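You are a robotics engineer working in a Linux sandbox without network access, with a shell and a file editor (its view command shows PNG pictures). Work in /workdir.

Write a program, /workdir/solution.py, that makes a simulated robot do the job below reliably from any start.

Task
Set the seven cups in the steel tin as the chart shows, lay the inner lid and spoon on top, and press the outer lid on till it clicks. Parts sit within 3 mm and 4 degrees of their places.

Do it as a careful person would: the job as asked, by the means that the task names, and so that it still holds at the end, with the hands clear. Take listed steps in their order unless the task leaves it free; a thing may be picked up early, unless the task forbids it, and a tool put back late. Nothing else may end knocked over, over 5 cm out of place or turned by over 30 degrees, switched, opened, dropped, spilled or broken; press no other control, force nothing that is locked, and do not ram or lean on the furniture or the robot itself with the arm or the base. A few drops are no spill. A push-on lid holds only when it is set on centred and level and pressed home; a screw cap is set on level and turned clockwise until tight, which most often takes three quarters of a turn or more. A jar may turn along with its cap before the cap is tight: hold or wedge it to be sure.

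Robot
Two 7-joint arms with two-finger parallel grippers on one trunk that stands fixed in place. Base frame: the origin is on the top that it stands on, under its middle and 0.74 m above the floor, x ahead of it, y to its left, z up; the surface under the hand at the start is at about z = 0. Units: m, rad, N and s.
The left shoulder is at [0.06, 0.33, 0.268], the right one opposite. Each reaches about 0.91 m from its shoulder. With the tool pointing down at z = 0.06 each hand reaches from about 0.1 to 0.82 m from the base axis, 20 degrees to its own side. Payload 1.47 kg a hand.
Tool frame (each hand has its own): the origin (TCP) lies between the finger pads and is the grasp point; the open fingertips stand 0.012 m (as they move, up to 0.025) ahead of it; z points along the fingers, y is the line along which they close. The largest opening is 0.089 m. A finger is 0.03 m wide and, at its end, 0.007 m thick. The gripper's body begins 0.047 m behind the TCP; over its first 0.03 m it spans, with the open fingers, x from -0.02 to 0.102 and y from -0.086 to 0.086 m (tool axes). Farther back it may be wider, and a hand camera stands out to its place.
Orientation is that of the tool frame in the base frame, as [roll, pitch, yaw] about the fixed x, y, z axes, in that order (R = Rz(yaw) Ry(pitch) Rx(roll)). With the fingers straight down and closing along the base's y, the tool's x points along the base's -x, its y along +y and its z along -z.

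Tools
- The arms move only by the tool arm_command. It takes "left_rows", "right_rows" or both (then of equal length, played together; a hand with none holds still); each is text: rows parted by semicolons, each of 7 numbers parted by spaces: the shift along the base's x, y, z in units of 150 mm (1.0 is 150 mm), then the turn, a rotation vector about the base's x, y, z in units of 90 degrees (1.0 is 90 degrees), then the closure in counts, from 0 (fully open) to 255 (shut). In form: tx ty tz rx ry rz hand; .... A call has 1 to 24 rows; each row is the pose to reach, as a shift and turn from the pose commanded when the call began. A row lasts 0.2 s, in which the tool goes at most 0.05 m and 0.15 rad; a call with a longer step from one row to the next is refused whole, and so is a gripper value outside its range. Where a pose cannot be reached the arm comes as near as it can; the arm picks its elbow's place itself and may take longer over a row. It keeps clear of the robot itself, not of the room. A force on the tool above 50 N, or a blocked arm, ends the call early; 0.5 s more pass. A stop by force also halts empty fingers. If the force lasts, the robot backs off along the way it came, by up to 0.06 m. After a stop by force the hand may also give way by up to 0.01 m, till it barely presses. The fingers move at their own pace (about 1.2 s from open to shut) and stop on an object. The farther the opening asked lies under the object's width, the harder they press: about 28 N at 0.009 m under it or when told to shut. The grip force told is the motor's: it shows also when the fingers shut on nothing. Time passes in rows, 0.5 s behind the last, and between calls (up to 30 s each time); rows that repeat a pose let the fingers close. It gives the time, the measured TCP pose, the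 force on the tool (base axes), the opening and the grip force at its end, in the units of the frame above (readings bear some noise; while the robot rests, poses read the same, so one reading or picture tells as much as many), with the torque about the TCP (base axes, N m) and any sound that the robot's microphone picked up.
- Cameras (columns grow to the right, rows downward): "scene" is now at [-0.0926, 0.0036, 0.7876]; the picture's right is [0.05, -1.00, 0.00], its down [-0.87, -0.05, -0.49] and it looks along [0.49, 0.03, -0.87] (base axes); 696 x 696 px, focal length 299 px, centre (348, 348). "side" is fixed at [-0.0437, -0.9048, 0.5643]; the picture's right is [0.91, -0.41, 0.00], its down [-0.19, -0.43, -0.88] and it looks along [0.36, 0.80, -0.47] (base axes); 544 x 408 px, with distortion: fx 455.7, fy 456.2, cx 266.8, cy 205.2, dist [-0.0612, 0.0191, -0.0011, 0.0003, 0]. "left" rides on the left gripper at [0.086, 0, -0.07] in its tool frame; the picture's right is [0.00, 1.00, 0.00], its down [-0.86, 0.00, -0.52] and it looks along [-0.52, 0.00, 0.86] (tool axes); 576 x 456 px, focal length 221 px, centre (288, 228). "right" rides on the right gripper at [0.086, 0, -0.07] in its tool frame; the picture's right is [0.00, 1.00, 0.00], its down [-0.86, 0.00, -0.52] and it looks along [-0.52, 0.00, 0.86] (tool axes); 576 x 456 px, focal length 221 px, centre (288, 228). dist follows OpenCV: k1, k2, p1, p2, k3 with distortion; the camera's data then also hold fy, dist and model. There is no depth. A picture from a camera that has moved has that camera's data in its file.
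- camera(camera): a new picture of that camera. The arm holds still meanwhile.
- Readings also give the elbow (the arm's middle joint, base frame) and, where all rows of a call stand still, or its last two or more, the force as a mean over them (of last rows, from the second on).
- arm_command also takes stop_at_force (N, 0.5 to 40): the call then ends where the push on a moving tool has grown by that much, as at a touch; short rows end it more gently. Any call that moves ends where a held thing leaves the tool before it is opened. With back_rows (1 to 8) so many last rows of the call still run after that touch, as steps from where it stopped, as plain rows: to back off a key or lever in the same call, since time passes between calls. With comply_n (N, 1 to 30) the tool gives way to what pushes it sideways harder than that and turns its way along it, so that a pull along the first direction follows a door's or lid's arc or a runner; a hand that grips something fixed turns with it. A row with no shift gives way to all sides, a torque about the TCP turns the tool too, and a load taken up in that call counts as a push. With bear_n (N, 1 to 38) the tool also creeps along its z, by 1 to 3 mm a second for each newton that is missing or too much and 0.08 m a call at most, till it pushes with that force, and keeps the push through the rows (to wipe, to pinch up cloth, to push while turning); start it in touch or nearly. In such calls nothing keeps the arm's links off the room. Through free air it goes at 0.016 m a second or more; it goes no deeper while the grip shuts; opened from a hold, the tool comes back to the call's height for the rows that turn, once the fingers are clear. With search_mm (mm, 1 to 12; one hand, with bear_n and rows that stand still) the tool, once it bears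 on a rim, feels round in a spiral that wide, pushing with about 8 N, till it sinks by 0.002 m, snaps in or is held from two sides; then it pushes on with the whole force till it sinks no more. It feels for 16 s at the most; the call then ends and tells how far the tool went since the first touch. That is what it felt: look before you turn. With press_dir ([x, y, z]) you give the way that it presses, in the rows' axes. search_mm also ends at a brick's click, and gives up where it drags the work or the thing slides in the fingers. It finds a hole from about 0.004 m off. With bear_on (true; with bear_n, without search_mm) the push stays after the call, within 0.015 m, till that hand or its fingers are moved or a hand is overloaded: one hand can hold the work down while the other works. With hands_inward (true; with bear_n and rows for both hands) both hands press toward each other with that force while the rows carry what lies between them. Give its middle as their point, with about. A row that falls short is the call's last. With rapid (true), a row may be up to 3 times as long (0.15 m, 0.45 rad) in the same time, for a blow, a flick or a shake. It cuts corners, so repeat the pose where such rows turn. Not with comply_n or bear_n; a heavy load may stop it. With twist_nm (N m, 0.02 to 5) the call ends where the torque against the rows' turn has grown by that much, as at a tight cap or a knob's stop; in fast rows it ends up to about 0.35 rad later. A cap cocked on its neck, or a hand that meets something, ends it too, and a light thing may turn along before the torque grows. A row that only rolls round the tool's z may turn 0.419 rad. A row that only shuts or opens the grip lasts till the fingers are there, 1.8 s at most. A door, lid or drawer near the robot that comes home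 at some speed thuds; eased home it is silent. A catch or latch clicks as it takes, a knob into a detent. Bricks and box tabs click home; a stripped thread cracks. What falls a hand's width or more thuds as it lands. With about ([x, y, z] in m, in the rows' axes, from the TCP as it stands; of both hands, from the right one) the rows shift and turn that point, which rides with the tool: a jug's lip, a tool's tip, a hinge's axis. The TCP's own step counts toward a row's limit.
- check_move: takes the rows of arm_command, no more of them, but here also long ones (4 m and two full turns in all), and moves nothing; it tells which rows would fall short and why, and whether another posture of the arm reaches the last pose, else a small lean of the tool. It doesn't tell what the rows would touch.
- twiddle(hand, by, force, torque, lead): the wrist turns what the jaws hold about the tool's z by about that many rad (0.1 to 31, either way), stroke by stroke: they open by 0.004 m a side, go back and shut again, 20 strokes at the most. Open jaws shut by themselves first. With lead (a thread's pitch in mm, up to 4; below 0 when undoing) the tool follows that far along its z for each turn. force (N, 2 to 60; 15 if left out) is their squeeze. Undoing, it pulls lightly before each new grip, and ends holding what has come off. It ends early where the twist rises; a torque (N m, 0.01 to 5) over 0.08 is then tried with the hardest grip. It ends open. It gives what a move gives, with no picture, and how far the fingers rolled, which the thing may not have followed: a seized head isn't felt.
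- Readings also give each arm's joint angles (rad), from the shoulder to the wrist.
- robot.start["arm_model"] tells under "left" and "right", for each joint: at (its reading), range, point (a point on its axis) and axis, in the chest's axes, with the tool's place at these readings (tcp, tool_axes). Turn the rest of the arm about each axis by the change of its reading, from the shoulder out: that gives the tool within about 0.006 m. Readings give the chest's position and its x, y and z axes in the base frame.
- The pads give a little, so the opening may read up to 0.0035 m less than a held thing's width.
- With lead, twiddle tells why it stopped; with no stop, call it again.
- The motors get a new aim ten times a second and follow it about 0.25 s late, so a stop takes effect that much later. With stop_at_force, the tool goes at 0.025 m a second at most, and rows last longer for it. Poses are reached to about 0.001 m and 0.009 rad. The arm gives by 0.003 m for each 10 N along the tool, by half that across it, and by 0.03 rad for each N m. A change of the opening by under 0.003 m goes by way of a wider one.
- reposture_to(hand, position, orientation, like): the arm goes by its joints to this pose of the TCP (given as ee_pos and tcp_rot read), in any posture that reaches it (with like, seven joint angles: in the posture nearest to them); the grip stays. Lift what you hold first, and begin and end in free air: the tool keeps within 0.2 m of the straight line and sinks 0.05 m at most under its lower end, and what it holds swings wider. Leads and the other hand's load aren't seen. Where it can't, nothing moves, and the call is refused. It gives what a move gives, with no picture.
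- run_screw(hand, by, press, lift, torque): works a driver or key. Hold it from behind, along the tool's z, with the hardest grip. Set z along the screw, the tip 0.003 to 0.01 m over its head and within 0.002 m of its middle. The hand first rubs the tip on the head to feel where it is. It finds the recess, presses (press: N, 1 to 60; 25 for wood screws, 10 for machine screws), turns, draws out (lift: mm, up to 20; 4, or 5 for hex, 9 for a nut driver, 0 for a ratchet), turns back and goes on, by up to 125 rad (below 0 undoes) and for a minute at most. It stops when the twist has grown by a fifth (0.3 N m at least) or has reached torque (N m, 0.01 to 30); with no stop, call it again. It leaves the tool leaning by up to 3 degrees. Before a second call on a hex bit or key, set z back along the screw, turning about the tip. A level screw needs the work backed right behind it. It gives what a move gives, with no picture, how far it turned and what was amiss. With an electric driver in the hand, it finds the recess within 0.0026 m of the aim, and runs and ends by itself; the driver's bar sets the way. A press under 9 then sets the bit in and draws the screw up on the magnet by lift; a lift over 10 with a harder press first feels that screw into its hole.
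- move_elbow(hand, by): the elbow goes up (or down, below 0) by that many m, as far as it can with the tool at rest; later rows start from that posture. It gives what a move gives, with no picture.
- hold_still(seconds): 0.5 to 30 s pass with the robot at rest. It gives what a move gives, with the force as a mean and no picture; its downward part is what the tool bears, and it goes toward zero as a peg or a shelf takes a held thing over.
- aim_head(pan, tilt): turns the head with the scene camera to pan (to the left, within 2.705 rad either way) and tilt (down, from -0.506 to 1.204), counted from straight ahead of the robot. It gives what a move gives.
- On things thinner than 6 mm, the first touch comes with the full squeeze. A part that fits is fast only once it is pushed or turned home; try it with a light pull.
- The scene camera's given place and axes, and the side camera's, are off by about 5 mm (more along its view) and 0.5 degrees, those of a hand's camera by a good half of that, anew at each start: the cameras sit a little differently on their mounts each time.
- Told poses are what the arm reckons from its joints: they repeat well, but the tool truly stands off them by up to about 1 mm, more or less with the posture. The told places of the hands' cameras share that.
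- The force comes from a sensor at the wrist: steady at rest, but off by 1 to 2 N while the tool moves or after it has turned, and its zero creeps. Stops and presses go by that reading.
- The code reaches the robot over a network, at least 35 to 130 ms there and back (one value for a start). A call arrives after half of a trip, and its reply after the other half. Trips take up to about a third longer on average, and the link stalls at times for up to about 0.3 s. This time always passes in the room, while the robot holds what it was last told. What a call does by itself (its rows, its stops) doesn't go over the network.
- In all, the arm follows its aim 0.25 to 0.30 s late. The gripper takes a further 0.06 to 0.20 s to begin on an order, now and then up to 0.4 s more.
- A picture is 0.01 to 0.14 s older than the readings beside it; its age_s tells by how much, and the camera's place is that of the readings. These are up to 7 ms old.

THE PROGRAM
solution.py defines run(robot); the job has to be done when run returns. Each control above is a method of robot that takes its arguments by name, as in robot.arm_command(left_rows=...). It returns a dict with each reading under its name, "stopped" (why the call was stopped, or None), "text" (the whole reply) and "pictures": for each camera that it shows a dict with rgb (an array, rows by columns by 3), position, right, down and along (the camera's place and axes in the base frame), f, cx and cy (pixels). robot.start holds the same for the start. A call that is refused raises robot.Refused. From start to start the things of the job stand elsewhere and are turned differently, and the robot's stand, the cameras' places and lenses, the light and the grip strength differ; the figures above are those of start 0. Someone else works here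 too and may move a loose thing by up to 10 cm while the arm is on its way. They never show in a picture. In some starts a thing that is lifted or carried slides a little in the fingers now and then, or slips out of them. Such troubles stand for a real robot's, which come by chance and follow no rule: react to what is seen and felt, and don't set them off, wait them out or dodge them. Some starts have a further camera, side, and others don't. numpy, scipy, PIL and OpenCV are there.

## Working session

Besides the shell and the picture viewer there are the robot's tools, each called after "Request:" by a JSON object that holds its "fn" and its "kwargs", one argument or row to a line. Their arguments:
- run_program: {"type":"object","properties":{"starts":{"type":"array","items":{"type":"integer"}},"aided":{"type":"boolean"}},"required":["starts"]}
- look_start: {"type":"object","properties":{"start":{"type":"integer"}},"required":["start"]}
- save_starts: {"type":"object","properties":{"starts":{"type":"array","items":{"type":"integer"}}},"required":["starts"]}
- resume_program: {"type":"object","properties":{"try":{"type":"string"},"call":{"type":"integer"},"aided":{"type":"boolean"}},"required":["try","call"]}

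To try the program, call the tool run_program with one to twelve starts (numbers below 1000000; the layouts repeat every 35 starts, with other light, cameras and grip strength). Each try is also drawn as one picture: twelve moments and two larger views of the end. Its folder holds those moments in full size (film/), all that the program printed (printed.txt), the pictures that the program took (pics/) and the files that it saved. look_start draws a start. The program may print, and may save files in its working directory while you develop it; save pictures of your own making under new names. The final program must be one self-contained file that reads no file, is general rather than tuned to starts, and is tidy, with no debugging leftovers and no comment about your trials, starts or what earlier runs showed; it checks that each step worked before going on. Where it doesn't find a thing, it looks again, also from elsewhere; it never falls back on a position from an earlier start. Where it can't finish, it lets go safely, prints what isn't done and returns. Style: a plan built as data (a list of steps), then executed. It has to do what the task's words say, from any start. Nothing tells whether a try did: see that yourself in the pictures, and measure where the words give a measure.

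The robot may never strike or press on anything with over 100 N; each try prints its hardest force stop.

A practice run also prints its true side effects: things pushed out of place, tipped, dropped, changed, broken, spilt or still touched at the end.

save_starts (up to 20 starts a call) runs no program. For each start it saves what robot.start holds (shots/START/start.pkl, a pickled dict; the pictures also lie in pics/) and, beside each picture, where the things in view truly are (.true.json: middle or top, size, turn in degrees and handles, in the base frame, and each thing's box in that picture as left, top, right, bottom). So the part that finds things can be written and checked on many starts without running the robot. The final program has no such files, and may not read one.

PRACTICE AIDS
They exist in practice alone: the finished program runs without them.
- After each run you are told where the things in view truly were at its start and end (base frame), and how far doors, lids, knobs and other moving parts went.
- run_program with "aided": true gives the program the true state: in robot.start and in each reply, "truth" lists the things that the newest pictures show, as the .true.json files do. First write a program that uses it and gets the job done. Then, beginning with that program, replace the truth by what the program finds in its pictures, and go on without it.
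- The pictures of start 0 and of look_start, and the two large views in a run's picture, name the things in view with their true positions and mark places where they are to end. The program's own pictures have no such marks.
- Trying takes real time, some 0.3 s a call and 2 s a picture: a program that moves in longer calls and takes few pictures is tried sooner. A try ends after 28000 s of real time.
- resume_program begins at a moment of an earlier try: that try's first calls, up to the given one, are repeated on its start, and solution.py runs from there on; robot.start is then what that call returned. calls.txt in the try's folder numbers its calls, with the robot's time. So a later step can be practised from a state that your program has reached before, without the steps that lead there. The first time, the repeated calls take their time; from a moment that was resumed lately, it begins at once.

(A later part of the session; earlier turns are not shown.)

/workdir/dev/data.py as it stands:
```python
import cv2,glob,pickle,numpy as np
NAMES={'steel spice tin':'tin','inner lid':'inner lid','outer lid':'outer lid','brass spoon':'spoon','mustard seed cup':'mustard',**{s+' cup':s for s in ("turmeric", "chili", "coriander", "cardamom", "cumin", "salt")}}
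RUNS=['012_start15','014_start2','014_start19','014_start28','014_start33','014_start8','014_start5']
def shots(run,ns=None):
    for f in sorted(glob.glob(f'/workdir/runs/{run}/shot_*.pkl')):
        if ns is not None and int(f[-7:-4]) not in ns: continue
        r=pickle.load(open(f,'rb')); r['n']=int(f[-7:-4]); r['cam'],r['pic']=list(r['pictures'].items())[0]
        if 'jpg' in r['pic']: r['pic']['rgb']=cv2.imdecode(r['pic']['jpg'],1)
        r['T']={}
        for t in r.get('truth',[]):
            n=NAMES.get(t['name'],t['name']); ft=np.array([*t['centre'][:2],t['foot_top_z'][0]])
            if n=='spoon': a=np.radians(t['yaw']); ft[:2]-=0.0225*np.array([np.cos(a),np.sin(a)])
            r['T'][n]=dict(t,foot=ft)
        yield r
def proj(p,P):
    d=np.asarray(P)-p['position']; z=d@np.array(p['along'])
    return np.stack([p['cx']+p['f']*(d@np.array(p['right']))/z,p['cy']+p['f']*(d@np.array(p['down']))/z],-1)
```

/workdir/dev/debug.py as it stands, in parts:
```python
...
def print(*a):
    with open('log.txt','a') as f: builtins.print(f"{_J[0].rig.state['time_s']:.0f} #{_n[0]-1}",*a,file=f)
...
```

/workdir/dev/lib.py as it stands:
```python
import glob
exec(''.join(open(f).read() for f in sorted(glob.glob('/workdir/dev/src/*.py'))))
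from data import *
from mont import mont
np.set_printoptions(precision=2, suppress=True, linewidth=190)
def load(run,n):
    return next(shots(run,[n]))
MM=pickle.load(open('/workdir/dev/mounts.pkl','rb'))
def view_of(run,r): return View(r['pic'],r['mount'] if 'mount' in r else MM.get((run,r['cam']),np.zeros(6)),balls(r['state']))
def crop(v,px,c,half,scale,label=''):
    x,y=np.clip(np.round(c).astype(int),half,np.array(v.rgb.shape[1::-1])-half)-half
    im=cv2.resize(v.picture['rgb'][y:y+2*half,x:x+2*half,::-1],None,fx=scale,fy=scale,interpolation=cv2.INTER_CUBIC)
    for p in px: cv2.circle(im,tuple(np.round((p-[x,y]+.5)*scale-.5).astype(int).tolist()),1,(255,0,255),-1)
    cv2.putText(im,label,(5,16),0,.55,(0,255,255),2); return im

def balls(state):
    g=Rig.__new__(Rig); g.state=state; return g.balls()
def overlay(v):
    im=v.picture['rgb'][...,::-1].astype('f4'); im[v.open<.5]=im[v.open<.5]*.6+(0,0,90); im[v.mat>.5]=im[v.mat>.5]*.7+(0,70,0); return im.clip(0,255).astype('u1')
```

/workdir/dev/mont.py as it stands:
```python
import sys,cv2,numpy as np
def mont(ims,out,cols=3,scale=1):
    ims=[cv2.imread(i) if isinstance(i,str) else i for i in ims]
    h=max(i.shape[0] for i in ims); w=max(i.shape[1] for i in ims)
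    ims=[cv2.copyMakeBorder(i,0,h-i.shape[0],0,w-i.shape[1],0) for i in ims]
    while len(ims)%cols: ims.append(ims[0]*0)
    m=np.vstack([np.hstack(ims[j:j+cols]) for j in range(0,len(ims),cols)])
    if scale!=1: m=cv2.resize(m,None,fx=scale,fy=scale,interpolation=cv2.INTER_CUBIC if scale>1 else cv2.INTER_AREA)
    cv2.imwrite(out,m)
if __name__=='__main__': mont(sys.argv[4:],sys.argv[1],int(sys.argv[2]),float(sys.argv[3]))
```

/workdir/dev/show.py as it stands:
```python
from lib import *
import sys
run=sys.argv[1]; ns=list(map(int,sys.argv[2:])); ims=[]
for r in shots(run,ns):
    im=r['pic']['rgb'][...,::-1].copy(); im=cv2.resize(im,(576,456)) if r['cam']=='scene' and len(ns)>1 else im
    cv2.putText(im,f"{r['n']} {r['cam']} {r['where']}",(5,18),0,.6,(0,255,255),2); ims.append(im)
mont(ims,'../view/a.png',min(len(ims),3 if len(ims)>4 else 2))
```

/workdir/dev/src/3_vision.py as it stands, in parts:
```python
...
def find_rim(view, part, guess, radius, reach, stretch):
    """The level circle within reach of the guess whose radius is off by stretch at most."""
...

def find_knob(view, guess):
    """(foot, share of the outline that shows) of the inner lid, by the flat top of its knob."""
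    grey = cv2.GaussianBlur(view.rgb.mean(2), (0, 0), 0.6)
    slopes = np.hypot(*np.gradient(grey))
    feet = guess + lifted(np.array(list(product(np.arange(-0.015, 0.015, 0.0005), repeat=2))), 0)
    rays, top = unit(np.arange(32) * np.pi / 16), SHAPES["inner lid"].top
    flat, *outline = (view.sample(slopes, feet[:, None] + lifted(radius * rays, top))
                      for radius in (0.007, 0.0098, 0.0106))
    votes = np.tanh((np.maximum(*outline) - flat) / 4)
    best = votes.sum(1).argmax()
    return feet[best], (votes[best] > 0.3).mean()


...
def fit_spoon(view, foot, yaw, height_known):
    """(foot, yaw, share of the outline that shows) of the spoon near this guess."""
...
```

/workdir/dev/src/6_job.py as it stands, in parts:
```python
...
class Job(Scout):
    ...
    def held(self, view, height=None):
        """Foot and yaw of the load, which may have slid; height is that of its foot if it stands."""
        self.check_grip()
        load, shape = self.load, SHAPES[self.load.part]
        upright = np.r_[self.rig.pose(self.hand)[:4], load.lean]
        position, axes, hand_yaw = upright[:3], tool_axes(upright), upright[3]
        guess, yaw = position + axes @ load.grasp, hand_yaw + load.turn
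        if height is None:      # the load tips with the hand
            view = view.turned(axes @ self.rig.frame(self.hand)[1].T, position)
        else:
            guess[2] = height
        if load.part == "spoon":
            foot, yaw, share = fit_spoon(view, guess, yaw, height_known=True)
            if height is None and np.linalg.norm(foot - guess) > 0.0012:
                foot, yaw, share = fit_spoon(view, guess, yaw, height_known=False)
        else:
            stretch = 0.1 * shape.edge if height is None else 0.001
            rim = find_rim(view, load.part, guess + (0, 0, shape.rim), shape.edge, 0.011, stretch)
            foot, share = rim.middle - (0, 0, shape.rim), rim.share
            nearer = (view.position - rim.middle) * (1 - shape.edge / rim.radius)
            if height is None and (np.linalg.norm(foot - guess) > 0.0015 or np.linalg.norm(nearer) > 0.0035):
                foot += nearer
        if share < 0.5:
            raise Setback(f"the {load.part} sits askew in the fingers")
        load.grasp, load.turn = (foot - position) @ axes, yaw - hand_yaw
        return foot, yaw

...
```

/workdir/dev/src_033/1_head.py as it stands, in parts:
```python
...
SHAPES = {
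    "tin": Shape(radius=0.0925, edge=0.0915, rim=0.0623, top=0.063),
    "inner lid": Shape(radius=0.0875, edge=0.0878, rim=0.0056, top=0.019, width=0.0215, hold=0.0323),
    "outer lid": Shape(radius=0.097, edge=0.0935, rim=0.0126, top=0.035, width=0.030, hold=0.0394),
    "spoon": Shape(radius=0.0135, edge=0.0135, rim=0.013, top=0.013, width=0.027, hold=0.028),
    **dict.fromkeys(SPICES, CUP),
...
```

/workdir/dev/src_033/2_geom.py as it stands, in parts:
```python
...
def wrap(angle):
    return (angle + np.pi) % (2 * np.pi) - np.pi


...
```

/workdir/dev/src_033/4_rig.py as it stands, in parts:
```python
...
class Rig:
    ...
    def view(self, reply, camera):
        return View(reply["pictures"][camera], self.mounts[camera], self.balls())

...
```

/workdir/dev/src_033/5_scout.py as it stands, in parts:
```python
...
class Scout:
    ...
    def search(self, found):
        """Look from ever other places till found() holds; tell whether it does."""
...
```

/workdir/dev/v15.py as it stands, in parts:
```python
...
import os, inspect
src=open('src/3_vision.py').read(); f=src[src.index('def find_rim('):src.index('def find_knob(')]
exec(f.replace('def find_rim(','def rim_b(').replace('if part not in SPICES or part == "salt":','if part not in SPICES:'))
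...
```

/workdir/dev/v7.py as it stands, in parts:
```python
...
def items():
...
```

```bash
cd /workdir/dev; cat > sp_yaw.py <<'EOF'
from lib import *
import os
for run in [os.path.basename(p) for d in('030','033','036') for p in sorted(glob.glob(f'/workdir/runs/{d}_*'))]:
    n=len(glob.glob(f'/workdir/runs/{run}/shot_*')); o=''
    for r in shots(run,range(n-16,n)):
        T=r['T']
        if 'spoon' not in T or T['spoon']['foot'][2]<.03 or r['cam']=='scene': continue
        v=view_of(run,r); t=T['spoon']; up=round(np.degrees(r['up'])/45)*45
        if r['where'] in('aim','carry') and not(r['load'] and r['load'][0]!='spoon'):
            f,y,s=fit_spoon(v,t['foot'],np.radians(t['yaw']),True)
            o+=f" | {r['where']} z{t['foot'][2]*1000:.0f} true {t['yaw']+90-up:.0f} seen {wrap(y+np.pi/2-np.radians(up))*57.3:.1f} t{t['tilt']}"
    print(run[4:],f"up {np.degrees(r['up'])-up:.1f}",o)
EOF
./py sp_yaw.py
```

```text
start170 up 0.4  | aim z78 true 1 seen 1.0 t1 | aim z48 true 0 seen 0.6 t1 | carry z43 true 1 seen 1.3 t0 | carry z43 true 1 seen 4.4 t0 | carry z43 true 1 seen 24.3 t0
start177 up 0.0  | aim z79 true 0 seen 0.6 t0 | aim z48 true 0 seen -0.3 t0 | carry z43 true 0 seen 0.3 t0 | carry z43 true 0 seen 2.4 t0 | carry z43 true 0 seen -17.6 t0
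start180 up 0.2  | aim z78 true 1 seen 1.0 t0 | aim z78 true 0 seen 0.3 t0 | aim z48 true 0 seen 0.0 t1 | carry z43 true 0 seen 0.3 t0 | carry z43 true 0 seen 2.3 t0 | carry z43 true 0 seen -14.8 t0
start184 up 0.0  | aim z78 true 0 seen 0.6 t1 | aim z49 true 0 seen 0.3 t0 | carry z43 true 0 seen -0.3 t0 | carry z43 true 0 seen -0.3 t0 | carry z43 true 0 seen -7.9 t0
start185 up -0.3  | aim z79 true -1 seen -0.7 t0 | aim z49 true 0 seen 0.3 t0 | carry z43 true 0 seen 0.6 t0 | carry z43 true 0 seen 1.4 t0 | carry z43 true 0 seen -15.3 t0
start186 up 0.0 
start187 up 0.3  | aim z77 true 2 seen 1.7 t2 | aim z46 true 1 seen 0.7 t1 | carry z43 true 0 seen 0.0 t0 | carry z43 true 0 seen 0.9 t0
start188 up 0.0  | aim z77 true 2 seen 2.0 t2 | aim z77 true 0 seen -0.6 t2 | aim z47 true 0 seen -0.3 t2 | carry z43 true 0 seen 0.3 t0 | carry z43 true 0 seen 1.6 t0 | carry z43 true 0 seen -7.7 t0
start189 up -0.2  | aim z79 true 0 seen -0.1 t1 | aim z79 true 0 seen 0.0 t1 | aim z48 true 0 seen 0.0 t1 | carry z43 true 0 seen 0.3 t0 | carry z43 true 0 seen 0.3 t0 | carry z43 true 0 seen 14.6 t0
start190 up 0.6  | aim z78 true 0 seen 0.6 t1 | aim z48 true 0 seen 0.6 t1 | carry z43 true 1 seen 1.3 t0 | carry z43 true 1 seen 1.3 t0 | carry z43 true 1 seen -5.6 t0
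start191 up 0.1  | aim z49 true 0 seen 0.3 t0 | carry z43 true 0 seen 0.7 t0 | carry z43 true 0 seen -0.3 t0 | carry z43 true 0 seen 0.9 t0 | carry z43 true 0 seen 1.7 t0
start192 up 0.0  | aim z78 true 0 seen 0.3 t0 | aim z48 true -1 seen -0.4 t0 | carry z43 true 0 seen 0.3 t0 | carry z43 true 0 seen 1.0 t0 | carry z43 true 0 seen -8.3 t0
start186 up 0.0  | aim z78 true -1 seen -0.7 t0 | aim z48 true 0 seen 0.3 t0 | carry z43 true 0 seen 0.6 t0 | carry z43 true 0 seen 1.4 t0 | carry z43 true 0 seen 6.9 t0
start187 up 0.3  | aim z78 true 0 seen -0.3 t0 | aim z78 true 0 seen 0.3 t0 | aim z48 true 0 seen 0.3 t0 | carry z43 true 1 seen 1.0 t0 | carry z43 true 1 seen 1.6 t0 | carry z43 true 1 seen 18.9 t0
start190 up 0.6  | aim z78 true 1 seen 1.3 t0 | aim z47 true 0 seen 0.6 t0 | carry z43 true 1 seen 1.3 t0 | carry z43 true 1 seen 1.6 t0 | carry z43 true 1 seen -4.0 t0
start193 up 0.0  | aim z77 true 0 seen 0.0 t0 | aim z49 true 0 seen 0.0 t0 | carry z43 true 0 seen 0.0 t0 | carry z43 true 0 seen 1.4 t0 | carry z43 true 0 seen 8.2 t0
start194 up 0.1  | aim z74 true 2 seen 3.3 t4 | aim z74 true -1 seen -0.1 t4 | aim z43 true 0 seen 0.6 t4 | carry z43 true 0 seen 0.0 t0 | carry z43 true 0 seen 0.3 t0 | carry z43 true 0 seen 0.6 t0
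start195 up 0.0  | aim z79 true 0 seen -0.3 t0 | aim z48 true 1 seen 0.1 t1 | carry z43 true 1 seen 0.1 t0 | carry z43 true 1 seen 1.3 t0 | carry z43 true 1 seen 24.1 t0
start196 up 0.0 
start197 up 0.0  | aim z76 true 2 seen 2.1 t2 | aim z47 true 0 seen 0.0 t2 | carry z43 true 0 seen 0.0 t0 | carry z43 true 0 seen 1.0 t0 | carry z43 true 0 seen -18.5 t0
start198 up -0.1  | aim z78 true 0 seen -0.3 t0 | aim z49 true 0 seen 0.3 t0 | carry z43 true 0 seen 0.3 t0 | carry z43 true 0 seen 1.1 t0 | carry z43 true 0 seen -5.4 t0
start199 up 0.3  | aim z78 true 1 seen 0.7 t1 | aim z48 true 1 seen 0.7 t0 | carry z43 true 0 seen 0.9 t0 | carry z43 true 0 seen 11.7 t0 | carry z43 true 0 seen 9.2 t0
start200 up 0.3  | aim z79 true 1 seen 0.7 t0 | aim z48 true 0 seen 0.6 t1 | carry z43 true 1 seen 1.0 t0 | carry z43 true 1 seen 2.7 t0 | carry z43 true 3 seen -10.6 t0
start201 up -0.2  | aim z78 true 0 seen 0.0 t0 | aim z48 true -1 seen 0.0 t0 | carry z43 true 0 seen 0.6 t0 | carry z43 true 0 seen 0.0 t0 | carry z43 true 0 seen 7.3 t0
start196 up 0.0  | aim z78 true 0 seen 0.0 t0 | aim z48 true 0 seen -0.3 t0 | carry z43 true 1 seen 0.4 t0 | carry z43 true 1 seen 0.7 t0 | carry z43 true 1 seen 1.6 t0
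start202 up 0.0  | aim z80 true 0 seen 1.6 t1 | aim z80 true -1 seen -0.1 t1 | aim z47 true -1 seen 0.7 t0 | carry z43 true -3 seen -2.1 t0 | carry z43 true -3 seen -2.1 t0 | carry z43 true -3 seen 9.7 t0
start203 up 0.0  | aim z78 true -1 seen 1.0 t0 | aim z79 true -2 seen -0.4 t0 | aim z48 true -1 seen 0.7 t0 | carry z43 true -3 seen -1.9 t0 | carry z43 true -3 seen -3.3 t0 | carry z43 true -3 seen -0.6 t0
start204 up 0.2  | aim z79 true 0 seen 0.6 t0 | aim z48 true 0 seen 0.0 t0 | carry z43 true 1 seen 0.6 t0 | carry z43 true 1 seen 1.0 t0 | carry z43 true 1 seen -18.5 t0
start205 up -0.2  | aim z79 true -1 seen -0.4 t0 | aim z79 true -1 seen -0.4 t0 | aim z48 true -1 seen -0.1 t0 | carry z43 true 0 seen 0.4 t0 | carry z43 true 0 seen 0.0 t0 | carry z43 true 0 seen 13.3 t0
start206 up 0.0  | aim z75 true 2 seen 3.0 t3 | aim z76 true -1 seen 0.3 t3 | aim z44 true -1 seen 0.3 t3 | carry z43 true 0 seen -0.6 t0 | carry z43 true 0 seen -0.6 t0 | carry z43 true -1 seen -16.0 t0
start207 up 0.0  | aim z69 true -1 seen -1.0 t8 | aim z43 true 0 seen 0.0 t5 | carry z43 true 0 seen 0.6 t0 | carry z43 true 0 seen 3.0 t0 | carry z43 true 0 seen -21.8 t0
start208 up 0.0  | aim z78 true -1 seen -0.7 t1 | aim z48 true 0 seen 0.3 t1 | carry z43 true 0 seen 0.3 t0 | carry z43 true 0 seen 0.7 t0 | carry z43 true 0 seen 2.7 t0
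start209 up 0.5  | aim z79 true 1 seen 1.0 t0 | aim z79 true 0 seen 0.6 t0 | aim z48 true 0 seen 0.0 t0 | carry z43 true 1 seen 1.0 t0 | carry z43 true 1 seen 3.3 t0 | carry z43 true 1 seen -16.0 t0
start210 up 0.2  | aim z76 true 2 seen 2.3 t2 | aim z46 true 0 seen 0.3 t2 | carry z43 true 0 seen -0.3 t0 | carry z43 true 0 seen 0.3 t0 | carry z43 true 0 seen 12.0 t0
start211 up -0.2  | aim z79 true 0 seen -0.3 t0 | aim z48 true 1 seen -0.1 t0 | carry z43 true 1 seen 0.4 t0 | carry z43 true 1 seen 0.7 t0 | carry z43 true 1 seen -4.7 t0
start212 up 0.0  | aim z79 true 0 seen -0.3 t1 | aim z79 true -1 seen -0.1 t0 | aim z48 true 0 seen 0.0 t0 | carry z43 true 0 seen 0.3 t0 | carry z43 true 0 seen 1.6 t0 | carry z43 true 0 seen -11.3 t0
```

```bash
cd /workdir/dev; cat > slip_eval.py <<'EOF'
import glob,pickle,os,sys,re,numpy as np
from data import NAMES
n=0
for d in ['026','027','028','030','033','036']:
  for run in sorted(glob.glob(f'/workdir/runs/{d}_*')):
    for l in open(run+'/log.txt'):
        m=re.match(r'\d+ #(\d+) ([a-z ]+): (.*(left the tool|slipped out).*)',l)
        if not m: continue
        k=int(m[1]); part=m[2]; P=[]
        for j in range(k,k+5):
            f=f'{run}/shot_{j:03d}.pkl'
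            if os.path.exists(f):
                r=pickle.load(open(f,'rb')); T={NAMES.get(t['name']):t for t in r.get('truth',[])}
                if part in T: P.append((j,T[part],r['feet'].get('tin')))
        a=[p for p in P if p[0]==k]; b=[p for p in P if p[0]>k]
        if not b: print(os.path.basename(run),part,'?'); continue
        t=b[0][1]; tin=b[0][2]
        print(os.path.basename(run)[:3],os.path.basename(run)[9:],part,re.sub(r' \(.*','',m[3])[:22],'| moved',a and round(np.linalg.norm(np.subtract(t['centre'],a[0][1]['centre'])[:2])*1000),'z',round(t['foot_top_z'][0]*1000),'tilt',t['tilt'],'from tin',tin is not None and round(np.linalg.norm(t['centre'][:2]-tin[:2])*1000))
EOF
./py slip_eval.py
```

```text
026 148 spoon stopped in row 11 | moved 159 z 0 tilt 0 from tin 247
026 149 turmeric stopped in row 2 | moved 0 z 0 tilt 0 from tin 528
026 149 cardamom stopped in row 5 | moved 77 z 0 tilt 0 from tin 318
026 149 cardamom stopped in row 5 | moved 1 z 0 tilt 0 from tin 317
026 149 spoon stopped in row 2 | moved 21 z 0 tilt 0 from tin 257
026 154 chili stopped in row 11 | moved 176 z 0 tilt 0 from tin 139
026 156 turmeric stopped in row 7 | moved 172 z 0 tilt 0 from tin 360
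026 156 coriander stopped in row 7 | moved 4 z 0 tilt 0 from tin 165
027 159 turmeric stopped in row 5 | moved 1 z 0 tilt 0 from tin 296
027 159 salt stopped in row 9 | moved 212 z 0 tilt 0 from tin 210
027 159 outer lid stopped in row 5 | moved 1 z 0 tilt 0 from tin 260
027 160 inner lid stopped in row 9 | moved 123 z 0 tilt 0 from tin 371
027 161 mustard stopped in row 3 | moved 24 z 0 tilt 0 from tin 189
027 165 cardamom stopped in row 10 | moved 125 z 0 tilt 0 from tin 173
028 170 salt stopped in row 8 | moved 70 z 0 tilt 0 from tin 337
028 172 cumin stopped in row 3 | moved 0 z 0 tilt 0 from tin 218
028 172 salt stopped in row 5 | moved 1 z 0 tilt 0 from tin 196
028 172 coriander stopped in row 13 | moved 123 z 0 tilt 0 from tin 304
028 172 inner lid the inner lid has slip | moved 0 z 0 tilt 0 from tin 483
028 174 turmeric stopped in row 5 | moved 12 z 0 tilt 0 from tin 347
028 174 salt stopped in row 5 | moved 10 z 0 tilt 0 from tin 305
028 174 coriander stopped in row 4 | moved 83 z -11 tilt 89 from tin 111
028 178 turmeric stopped in row 8 | moved 37 z 0 tilt 0 from tin 311
028 178 coriander stopped in row 5 | moved 0 z 0 tilt 0 from tin 382
028 178 inner lid the inner lid has slip | moved 3 z 0 tilt 0 from tin 473
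030 170 turmeric the turmeric has slipp | moved 241 z 0 tilt 0 from tin 284
030 170 turmeric the turmeric has slipp | moved 1 z 4 tilt 0 from tin 2
030 184 cardamom stopped in row 5 | moved 9 z 0 tilt 0 from tin 313
030 186 salt the salt has slipped o | moved 136 z 0 tilt 0 from tin 366
030 186 salt stopped in row 14 | moved 171 z 0 tilt 0 from tin 233
030 186 spoon stopped in row 5 | moved 4 z 0 tilt 0 from tin 377
030 187 cumin stopped in row 5 | moved 10 z 0 tilt 0 from tin 303
030 188 inner lid the inner lid has slip | moved 3 z 0 tilt 0 from tin 488
033 194 mustard stopped in row 5 | moved 6 z 0 tilt 0 from tin 200
033 197 cumin stopped in row 5 | moved 1 z 0 tilt 0 from tin 200
033 197 mustard stopped in row 2 | moved 21 z 0 tilt 0 from tin 219
033 200 turmeric stopped in row 9 | moved 161 z 4 tilt 0 from tin 21
033 201 turmeric stopped in row 5 | moved 21 z 0 tilt 0 from tin 209
033 201 coriander stopped in row 3 | moved 0 z 0 tilt 0 from tin 281
036 203 chili stopped in row 5 | moved 3 z 0 tilt 0 from tin 487
036 206 spoon the spoon has slipped  | moved 35 z 0 tilt 0 from tin 391
036 207 coriander stopped in row 5 | moved 9 z 0 tilt 0 from tin 271
036 207 coriander stopped in row 5 | moved 1 z 0 tilt 0 from tin 270
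036 210 turmeric stopped in row 12 | moved 339 z 4 tilt 0 from tin 21
036 210 mustard stopped in row 5 | moved 4 z 0 tilt 0 from tin 294
036 210 coriander stopped in row 13 | moved 146 z 4 tilt 0 from tin 59
```

```bash
cd /workdir/dev; sed -n '/#\(4[4-9]\|5[0-6]\|99\|10[0-3]\) /p' ../runs/036_start207/log.txt | cut -c1-170; ./py show.py 036_start207 45 46 48 100
```

```text
292 #44   measure mustard share 0.97 err [0.  1.4 0. ]
298 #45   held mustard share 1.47 change [-0.  -0.8  0. ]  err (array([0.2, 0.8, 0. ]), 0)
305 #46   held mustard share 0.74 change [-10.5   2.9  -0.6] SLID err (array([ -3. ,  -9.7, -10.7]), 0)
305 #46   measure tin share 0.75 err [0.7 0.9 0. ]
307 #47   held mustard share 0.73 change [-0.4 -0.1  0. ]  err (array([ -3.6, -10. , -11.1]), 0)
307 #47   measure tin share 0.71 err [0.6 0.8 0. ]
312 #48   held mustard share 0.68 change [-0.1 -0.1  0. ]  err (array([ -3. , -10.4, -10.8]), 0)
312 #48   measure tin share 0.81 err [0.3 0.7 0. ]
315 #48   touch at 24.5 stopped in row 8 (right hand): the force on the to
318 #49   held mustard share 0.66 change [ 0.4  0.2 -0. ]  err (array([ -2.8,  -9.8, -11.5]), 0)
318 #49   measure tin share 0.8 err [0.4 0.5 0. ]
321 #49   touch at 24.5 stopped in row 8 (right hand): the force on the to
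324 #50   held mustard share 0.72 change [-0.6 -0.2  0. ]  err (array([ -3.8, -10.3, -11.5]), 0)
324 #50   measure tin share 0.83 err [0.2 0.7 0. ]
327 #50   touch at 24.6 stopped in row 8 (right hand): the force on the to
328 #50 mustard: the mustard did not go down into its place
337 #50   touch at -4.6 stopped in row 22 (right hand): the force on the t
362 #53 move mustard left cost 3.9 lean 0.0 
373 #54   measure mustard share 1.0 err [-0.8 -0.3  0. ]
377 #55   measure mustard share 0.97 err [-0.1  0.4  0. ]
384 #56   held mustard share 1.38 change [ 0.1 -0.  -0. ]  err (array([-0.3,  0.1,  0. ]), 0)
674 #99   held inner lid share 0.97 change [-0.  -0.3 -0. ]  err (array([-0.9,  0.3,  0.8]), 0)
678 #99   touch at -3.0 stopped in row 11 (left hand): the force on the to
683 #100   measure tin share 0.92 err [-0.2  0.3  0. ]
683 #100   measure inner lid share 0.56 err None
683 #100 inner lid: the inner lid does not show where it should
689 #103   measure tin share 0.89 err [-0.2  0.2  0. ]
689 #103   measure inner lid share 0.44 err None
```

View /workdir/view/a.png

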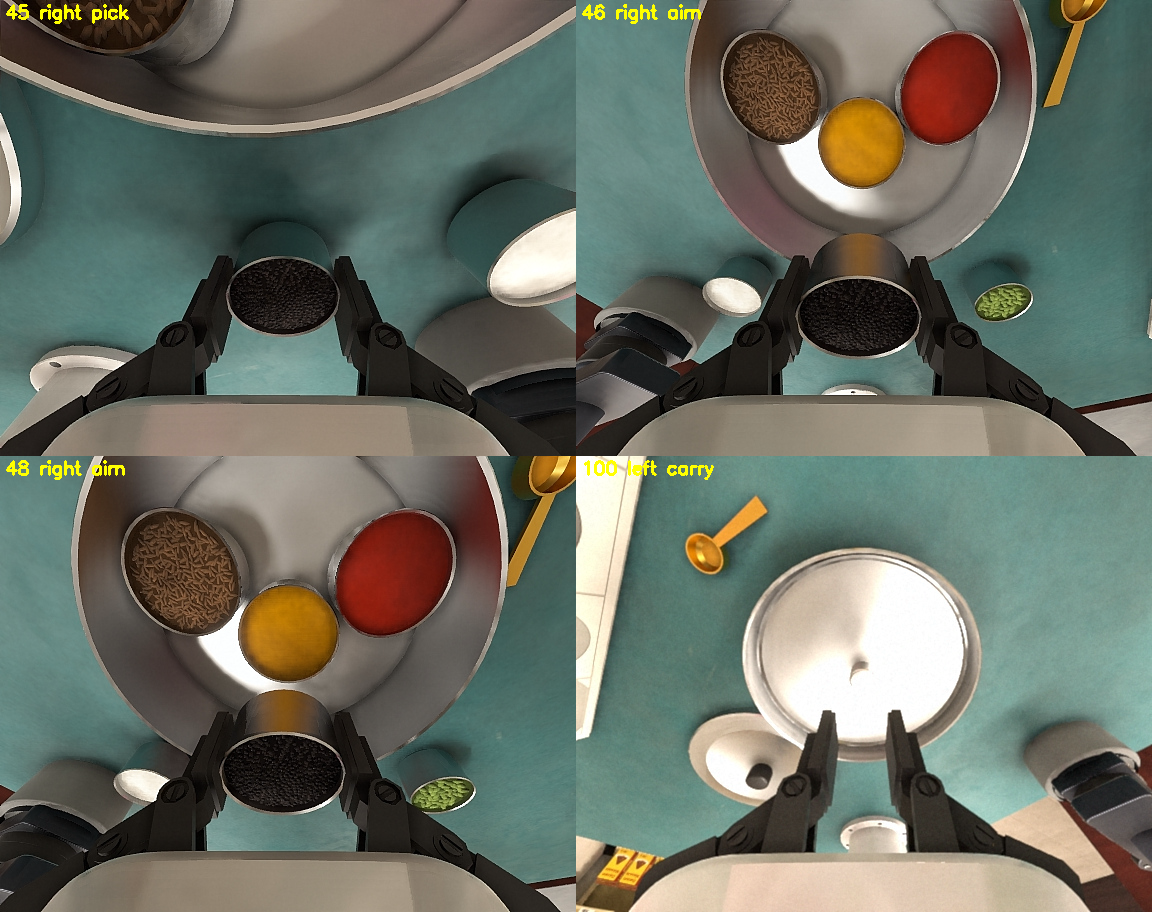

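```bash
cd /workdir/dev; cat held_eval.py; cat held_sum.py | head -20
```

```text
import sys,os,glob,pickle
from lib import *
exec(open('src_028/6_job.py').read().replace('class Job(','class OldJob('))
exec(open('src/6_job.py').read())
out=[]
for d in sorted(glob.glob('/workdir/runs/02[678]*'))[int(sys.argv[1])::2]:
    run=os.path.basename(d); loads=None
    for f in sorted(glob.glob(d+'/shot_*.pkl')):
        r0=pickle.load(open(f,'rb'))
        if not r0['load'] or r0['where'] not in('pick','aim') or (len(sys.argv)>2 and r0['load'][0] not in sys.argv[2:]): continue
        part,hold=r0['load']; r=load(run,int(f[-7:-4])); v=view_of(run,r)
        g=Rig.__new__(Rig); g.state=r['state']; p,A=g.frame(r['cam']); pose=g.pose(r['cam'])
        if r['where']=='pick':
            turn=np.radians(r['T'][part]['yaw'])-pose[3] if part in r['T'] else 0
            loads=[Load(part,hold,(r['feet'][part]-p)@A*(1,0,1),turn,pose[4]) for _ in 'ab']
        if not loads or loads[0].part!=part: continue
        res=[]
        for C,l in zip((OldJob,Job),loads):
            J=C.__new__(C); J.rig=g; J.hand=r['cam']; J.load=l
            try: J.held(v,r['feet'][part][2] if r['where']=='pick' else None); res.append(l.grasp.copy())
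            except Setback as e: res.append(np.full(3,np.nan))
        if part in r['T']:
            te=(r['feet']['tin']-r['T']['tin']['foot'])@A if 'tin' in r['T'] and 'tin' in r['feet'] else np.zeros(3)
            out.append((run,r['n'],part,r['where'],*res,(r['T'][part]['foot']-p)@A,te))
pickle.dump(out,open(f'/tmp/held{sys.argv[1]}.pkl','wb'))
import pickle,numpy as np
np.set_printoptions(precision=2,suppress=True,linewidth=200)
D=sum((pickle.load(open(f'/tmp/held{k}.pkl','rb')) for k in(0,1)),[])
for name,sel in [('cups',lambda p:p not in('salt','spoon','inner lid','outer lid'))]+[(q,lambda p,q=q:p==q) for q in('salt','spoon','inner lid','outer lid')]:
    R=[d for d in D if sel(d[2]) and d[3]=='aim']
    if not R: continue
    for k,t in((4,'old'),(5,'new')):
        e=np.array([d[k]-d[6]-d[7]*(1,1,0) for d in R])*1000; n=np.linalg.norm(e[:,:2],axis=1)
        print(name,t,len(e),'nan',np.isnan(n).sum(),'mean',np.nanmean(e,0),'sd',np.nanstd(e,0),'pct',np.nanpercentile(n,[50,90,99,100]))
    for d,x in zip(R,e):
        if not np.linalg.norm(x[:2])<2.2: print('     ',d[:3],x,(d[4]-d[6]-d[7]*(1,1,0))*1000)
```

```bash
cd /workdir/dev; rm -rf src_036; cp -r src src_036; python3 - <<'EOF'
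p='src/3_vision.py'; s=open(p).read()
s=s.replace('''def find_knob(view, guess):''','''def fit_held(view, part, guess):
    """(foot, share of the rim that shows) of a round part in the fingers, which may have slid any way."""
    shape = SHAPES[part]

    def fit(rise):
        rim = find_rim(view, part, guess + (0, 0, shape.rim + rise), shape.edge, 0.011, 0.1 * shape.edge)
        return rim.share, rim.middle - (0, 0, shape.rim), (view.position - rim.middle) * (1 - shape.edge / rim.radius)

    share, foot, nearer = fit(0)
    if np.linalg.norm(foot - guess) < 0.0015 and np.linalg.norm(nearer) < 0.0035:
        return foot, share
    share, foot, nearer = max(map(fit, (0, 0.01, -0.01)), key=lambda found: found[0])
    return foot + nearer, share


def find_knob(view, guess):''')
open(p,'w').write(s)
p='src/6_job.py'; s=open(p).read()
old=s[s.index("        else:\n            stretch = 0.1 * shape.edge"):s.index("        if share < 0.5:\n")]
new='''        elif height is None:
            foot, share = fit_held(view, load.part, guess)
        else:
            rim = find_rim(view, load.part, guess + (0, 0, shape.rim), shape.edge, 0.011, 0.001)
            foot, share = rim.middle - (0, 0, shape.rim), rim.share
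'''
s=s.replace(old,new); open(p,'w').write(s)
EOF
sed -e 's/src_028/src_036/' -e "s#glob.glob('/workdir/runs/02\[678\]\*'))#glob.glob('/workdir/runs/02[678]*')+glob.glob('/workdir/runs/03[036]*'))#" held_eval.py > held_eval2.py
python3 - <<'EOF'
s=open('/workdir/dev/held_eval2.py').read()
s=s.replace("    run=os.path.basename(d); loads=None\n","    run=os.path.basename(d); loads=None\n    sl={int(l.split()[1][1:]) for l in open(d+'/log.txt') if 'SLID' in l and 'spoon' not in l}\n")
s=s.replace("        r0=pickle.load(open(f,'rb'))\n","        if not any(-2<=int(f[-7:-4])-k<=2 for k in sl): loads=None; continue\n        r0=pickle.load(open(f,'rb'))\n")
open('/workdir/dev/held_eval2.py','w').write(s)
EOF
(./py held_eval2.py 0 & ./py held_eval2.py 1; wait); ./py held_sum.py
```

```text
cups old 34 nan 0 mean [-0.7   0.12  0.34] sd [2.32 0.73 2.19] pct [ 0.83  1.89  9.96 11.14]
cups new 34 nan 0 mean [-0.24 -0.01 -0.13] sd [0.92 0.52 0.47] pct [0.78 1.64 2.11 2.18]
salt old 19 nan 0 mean [-0.36  0.04  0.18] sd [0.85 0.49 0.58] pct [0.78 1.63 1.93 1.96]
salt new 19 nan 0 mean [-0.32  0.04  0.16] sd [0.82 0.49 0.56] pct [0.77 1.61 1.82 1.83]
inner lid old 14 nan 0 mean [-0.28  0.15 -0.65] sd [0.39 0.29 0.52] pct [0.58 0.76 0.88 0.9 ]
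inner lid new 14 nan 0 mean [-0.28  0.15 -0.65] sd [0.39 0.29 0.53] pct [0.57 0.76 0.87 0.89]
outer lid old 14 nan 0 mean [-0.61  0.49 -0.75] sd [0.67 0.51 0.76] pct [1.03 1.6  1.76 1.78]
outer lid new 14 nan 0 mean [-0.64  0.49 -0.7 ] sd [0.69 0.5  0.72] pct [1.05 1.59 2.05 2.12]
```

```bash
cd /workdir/dev; python3 - <<'EOF'
import glob,re,numpy as np
D={}
for d in['026','027','028','030','033','036']:
  for f in glob.glob(f'/workdir/runs/{d}_*/log.txt'):
    for l in open(f):
        m=re.search(r'result (.*?) (OK|OFF) \[(.*?)\] true \[(.*?)\]',l)
        if m:
            k=m[1] if m[1] in('spoon','inner lid','salt','turmeric') else 'cup'
            D.setdefault(k,[]).append([*map(float,m[3].split()),*map(float,m[4].split())])
for k,x in D.items():
    x=np.array(x); a=np.linalg.norm(x[:,:2],axis=1); t=np.linalg.norm(x[:,2:],axis=1); e=np.linalg.norm(x[:,:2]-x[:,2:],axis=1)
    P=lambda v:np.round(np.percentile(v[a<4],[50,90,97,100]),1)
    print(k,len(x),'seen',P(a),'true',P(t),'diff',P(e),'mean diff',np.round((x[:,:2]-x[:,2:]).mean(0),2),'n>1.6',((a>1.6)&(a<4)).sum(),'n>2',((a>2)&(a<4)).sum())
EOF
```

```text
turmeric 73 seen [0.7 1.3 2.2 3.6] true [1.  1.4 2.2 2.8] diff [0.9 1.5 1.7 2.3] mean diff [0.1  0.47] n>1.6 4 n>2 3
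cup 358 seen [0.7 1.5 1.8 2.2] true [0.6 1.5 1.8 2.2] diff [0.8 1.4 1.6 2.3] mean diff [0.14 0.13] n>1.6 25 n>2 5
salt 69 seen [0.7 1.5 2.  2.5] true [0.9 1.7 2.5 2.7] diff [0.5 1.1 1.1 3. ] mean diff [-0.13  0.15] n>1.6 7 n>2 3
inner lid 68 seen [1.2 1.9 2.2 3. ] true [1.  1.4 1.4 2.2] diff [0.9 1.6 1.8 2.3] mean diff [ 0.09 -0.13] n>1.6 17 n>2 4
spoon 69 seen [0.7 1.2 1.6 1.7] true [1.1 1.8 2.3 2.8] diff [0.6 1.1 1.5 1.8] mean diff [-0.32 -0.02] n>1.6 3 n>2 0
```

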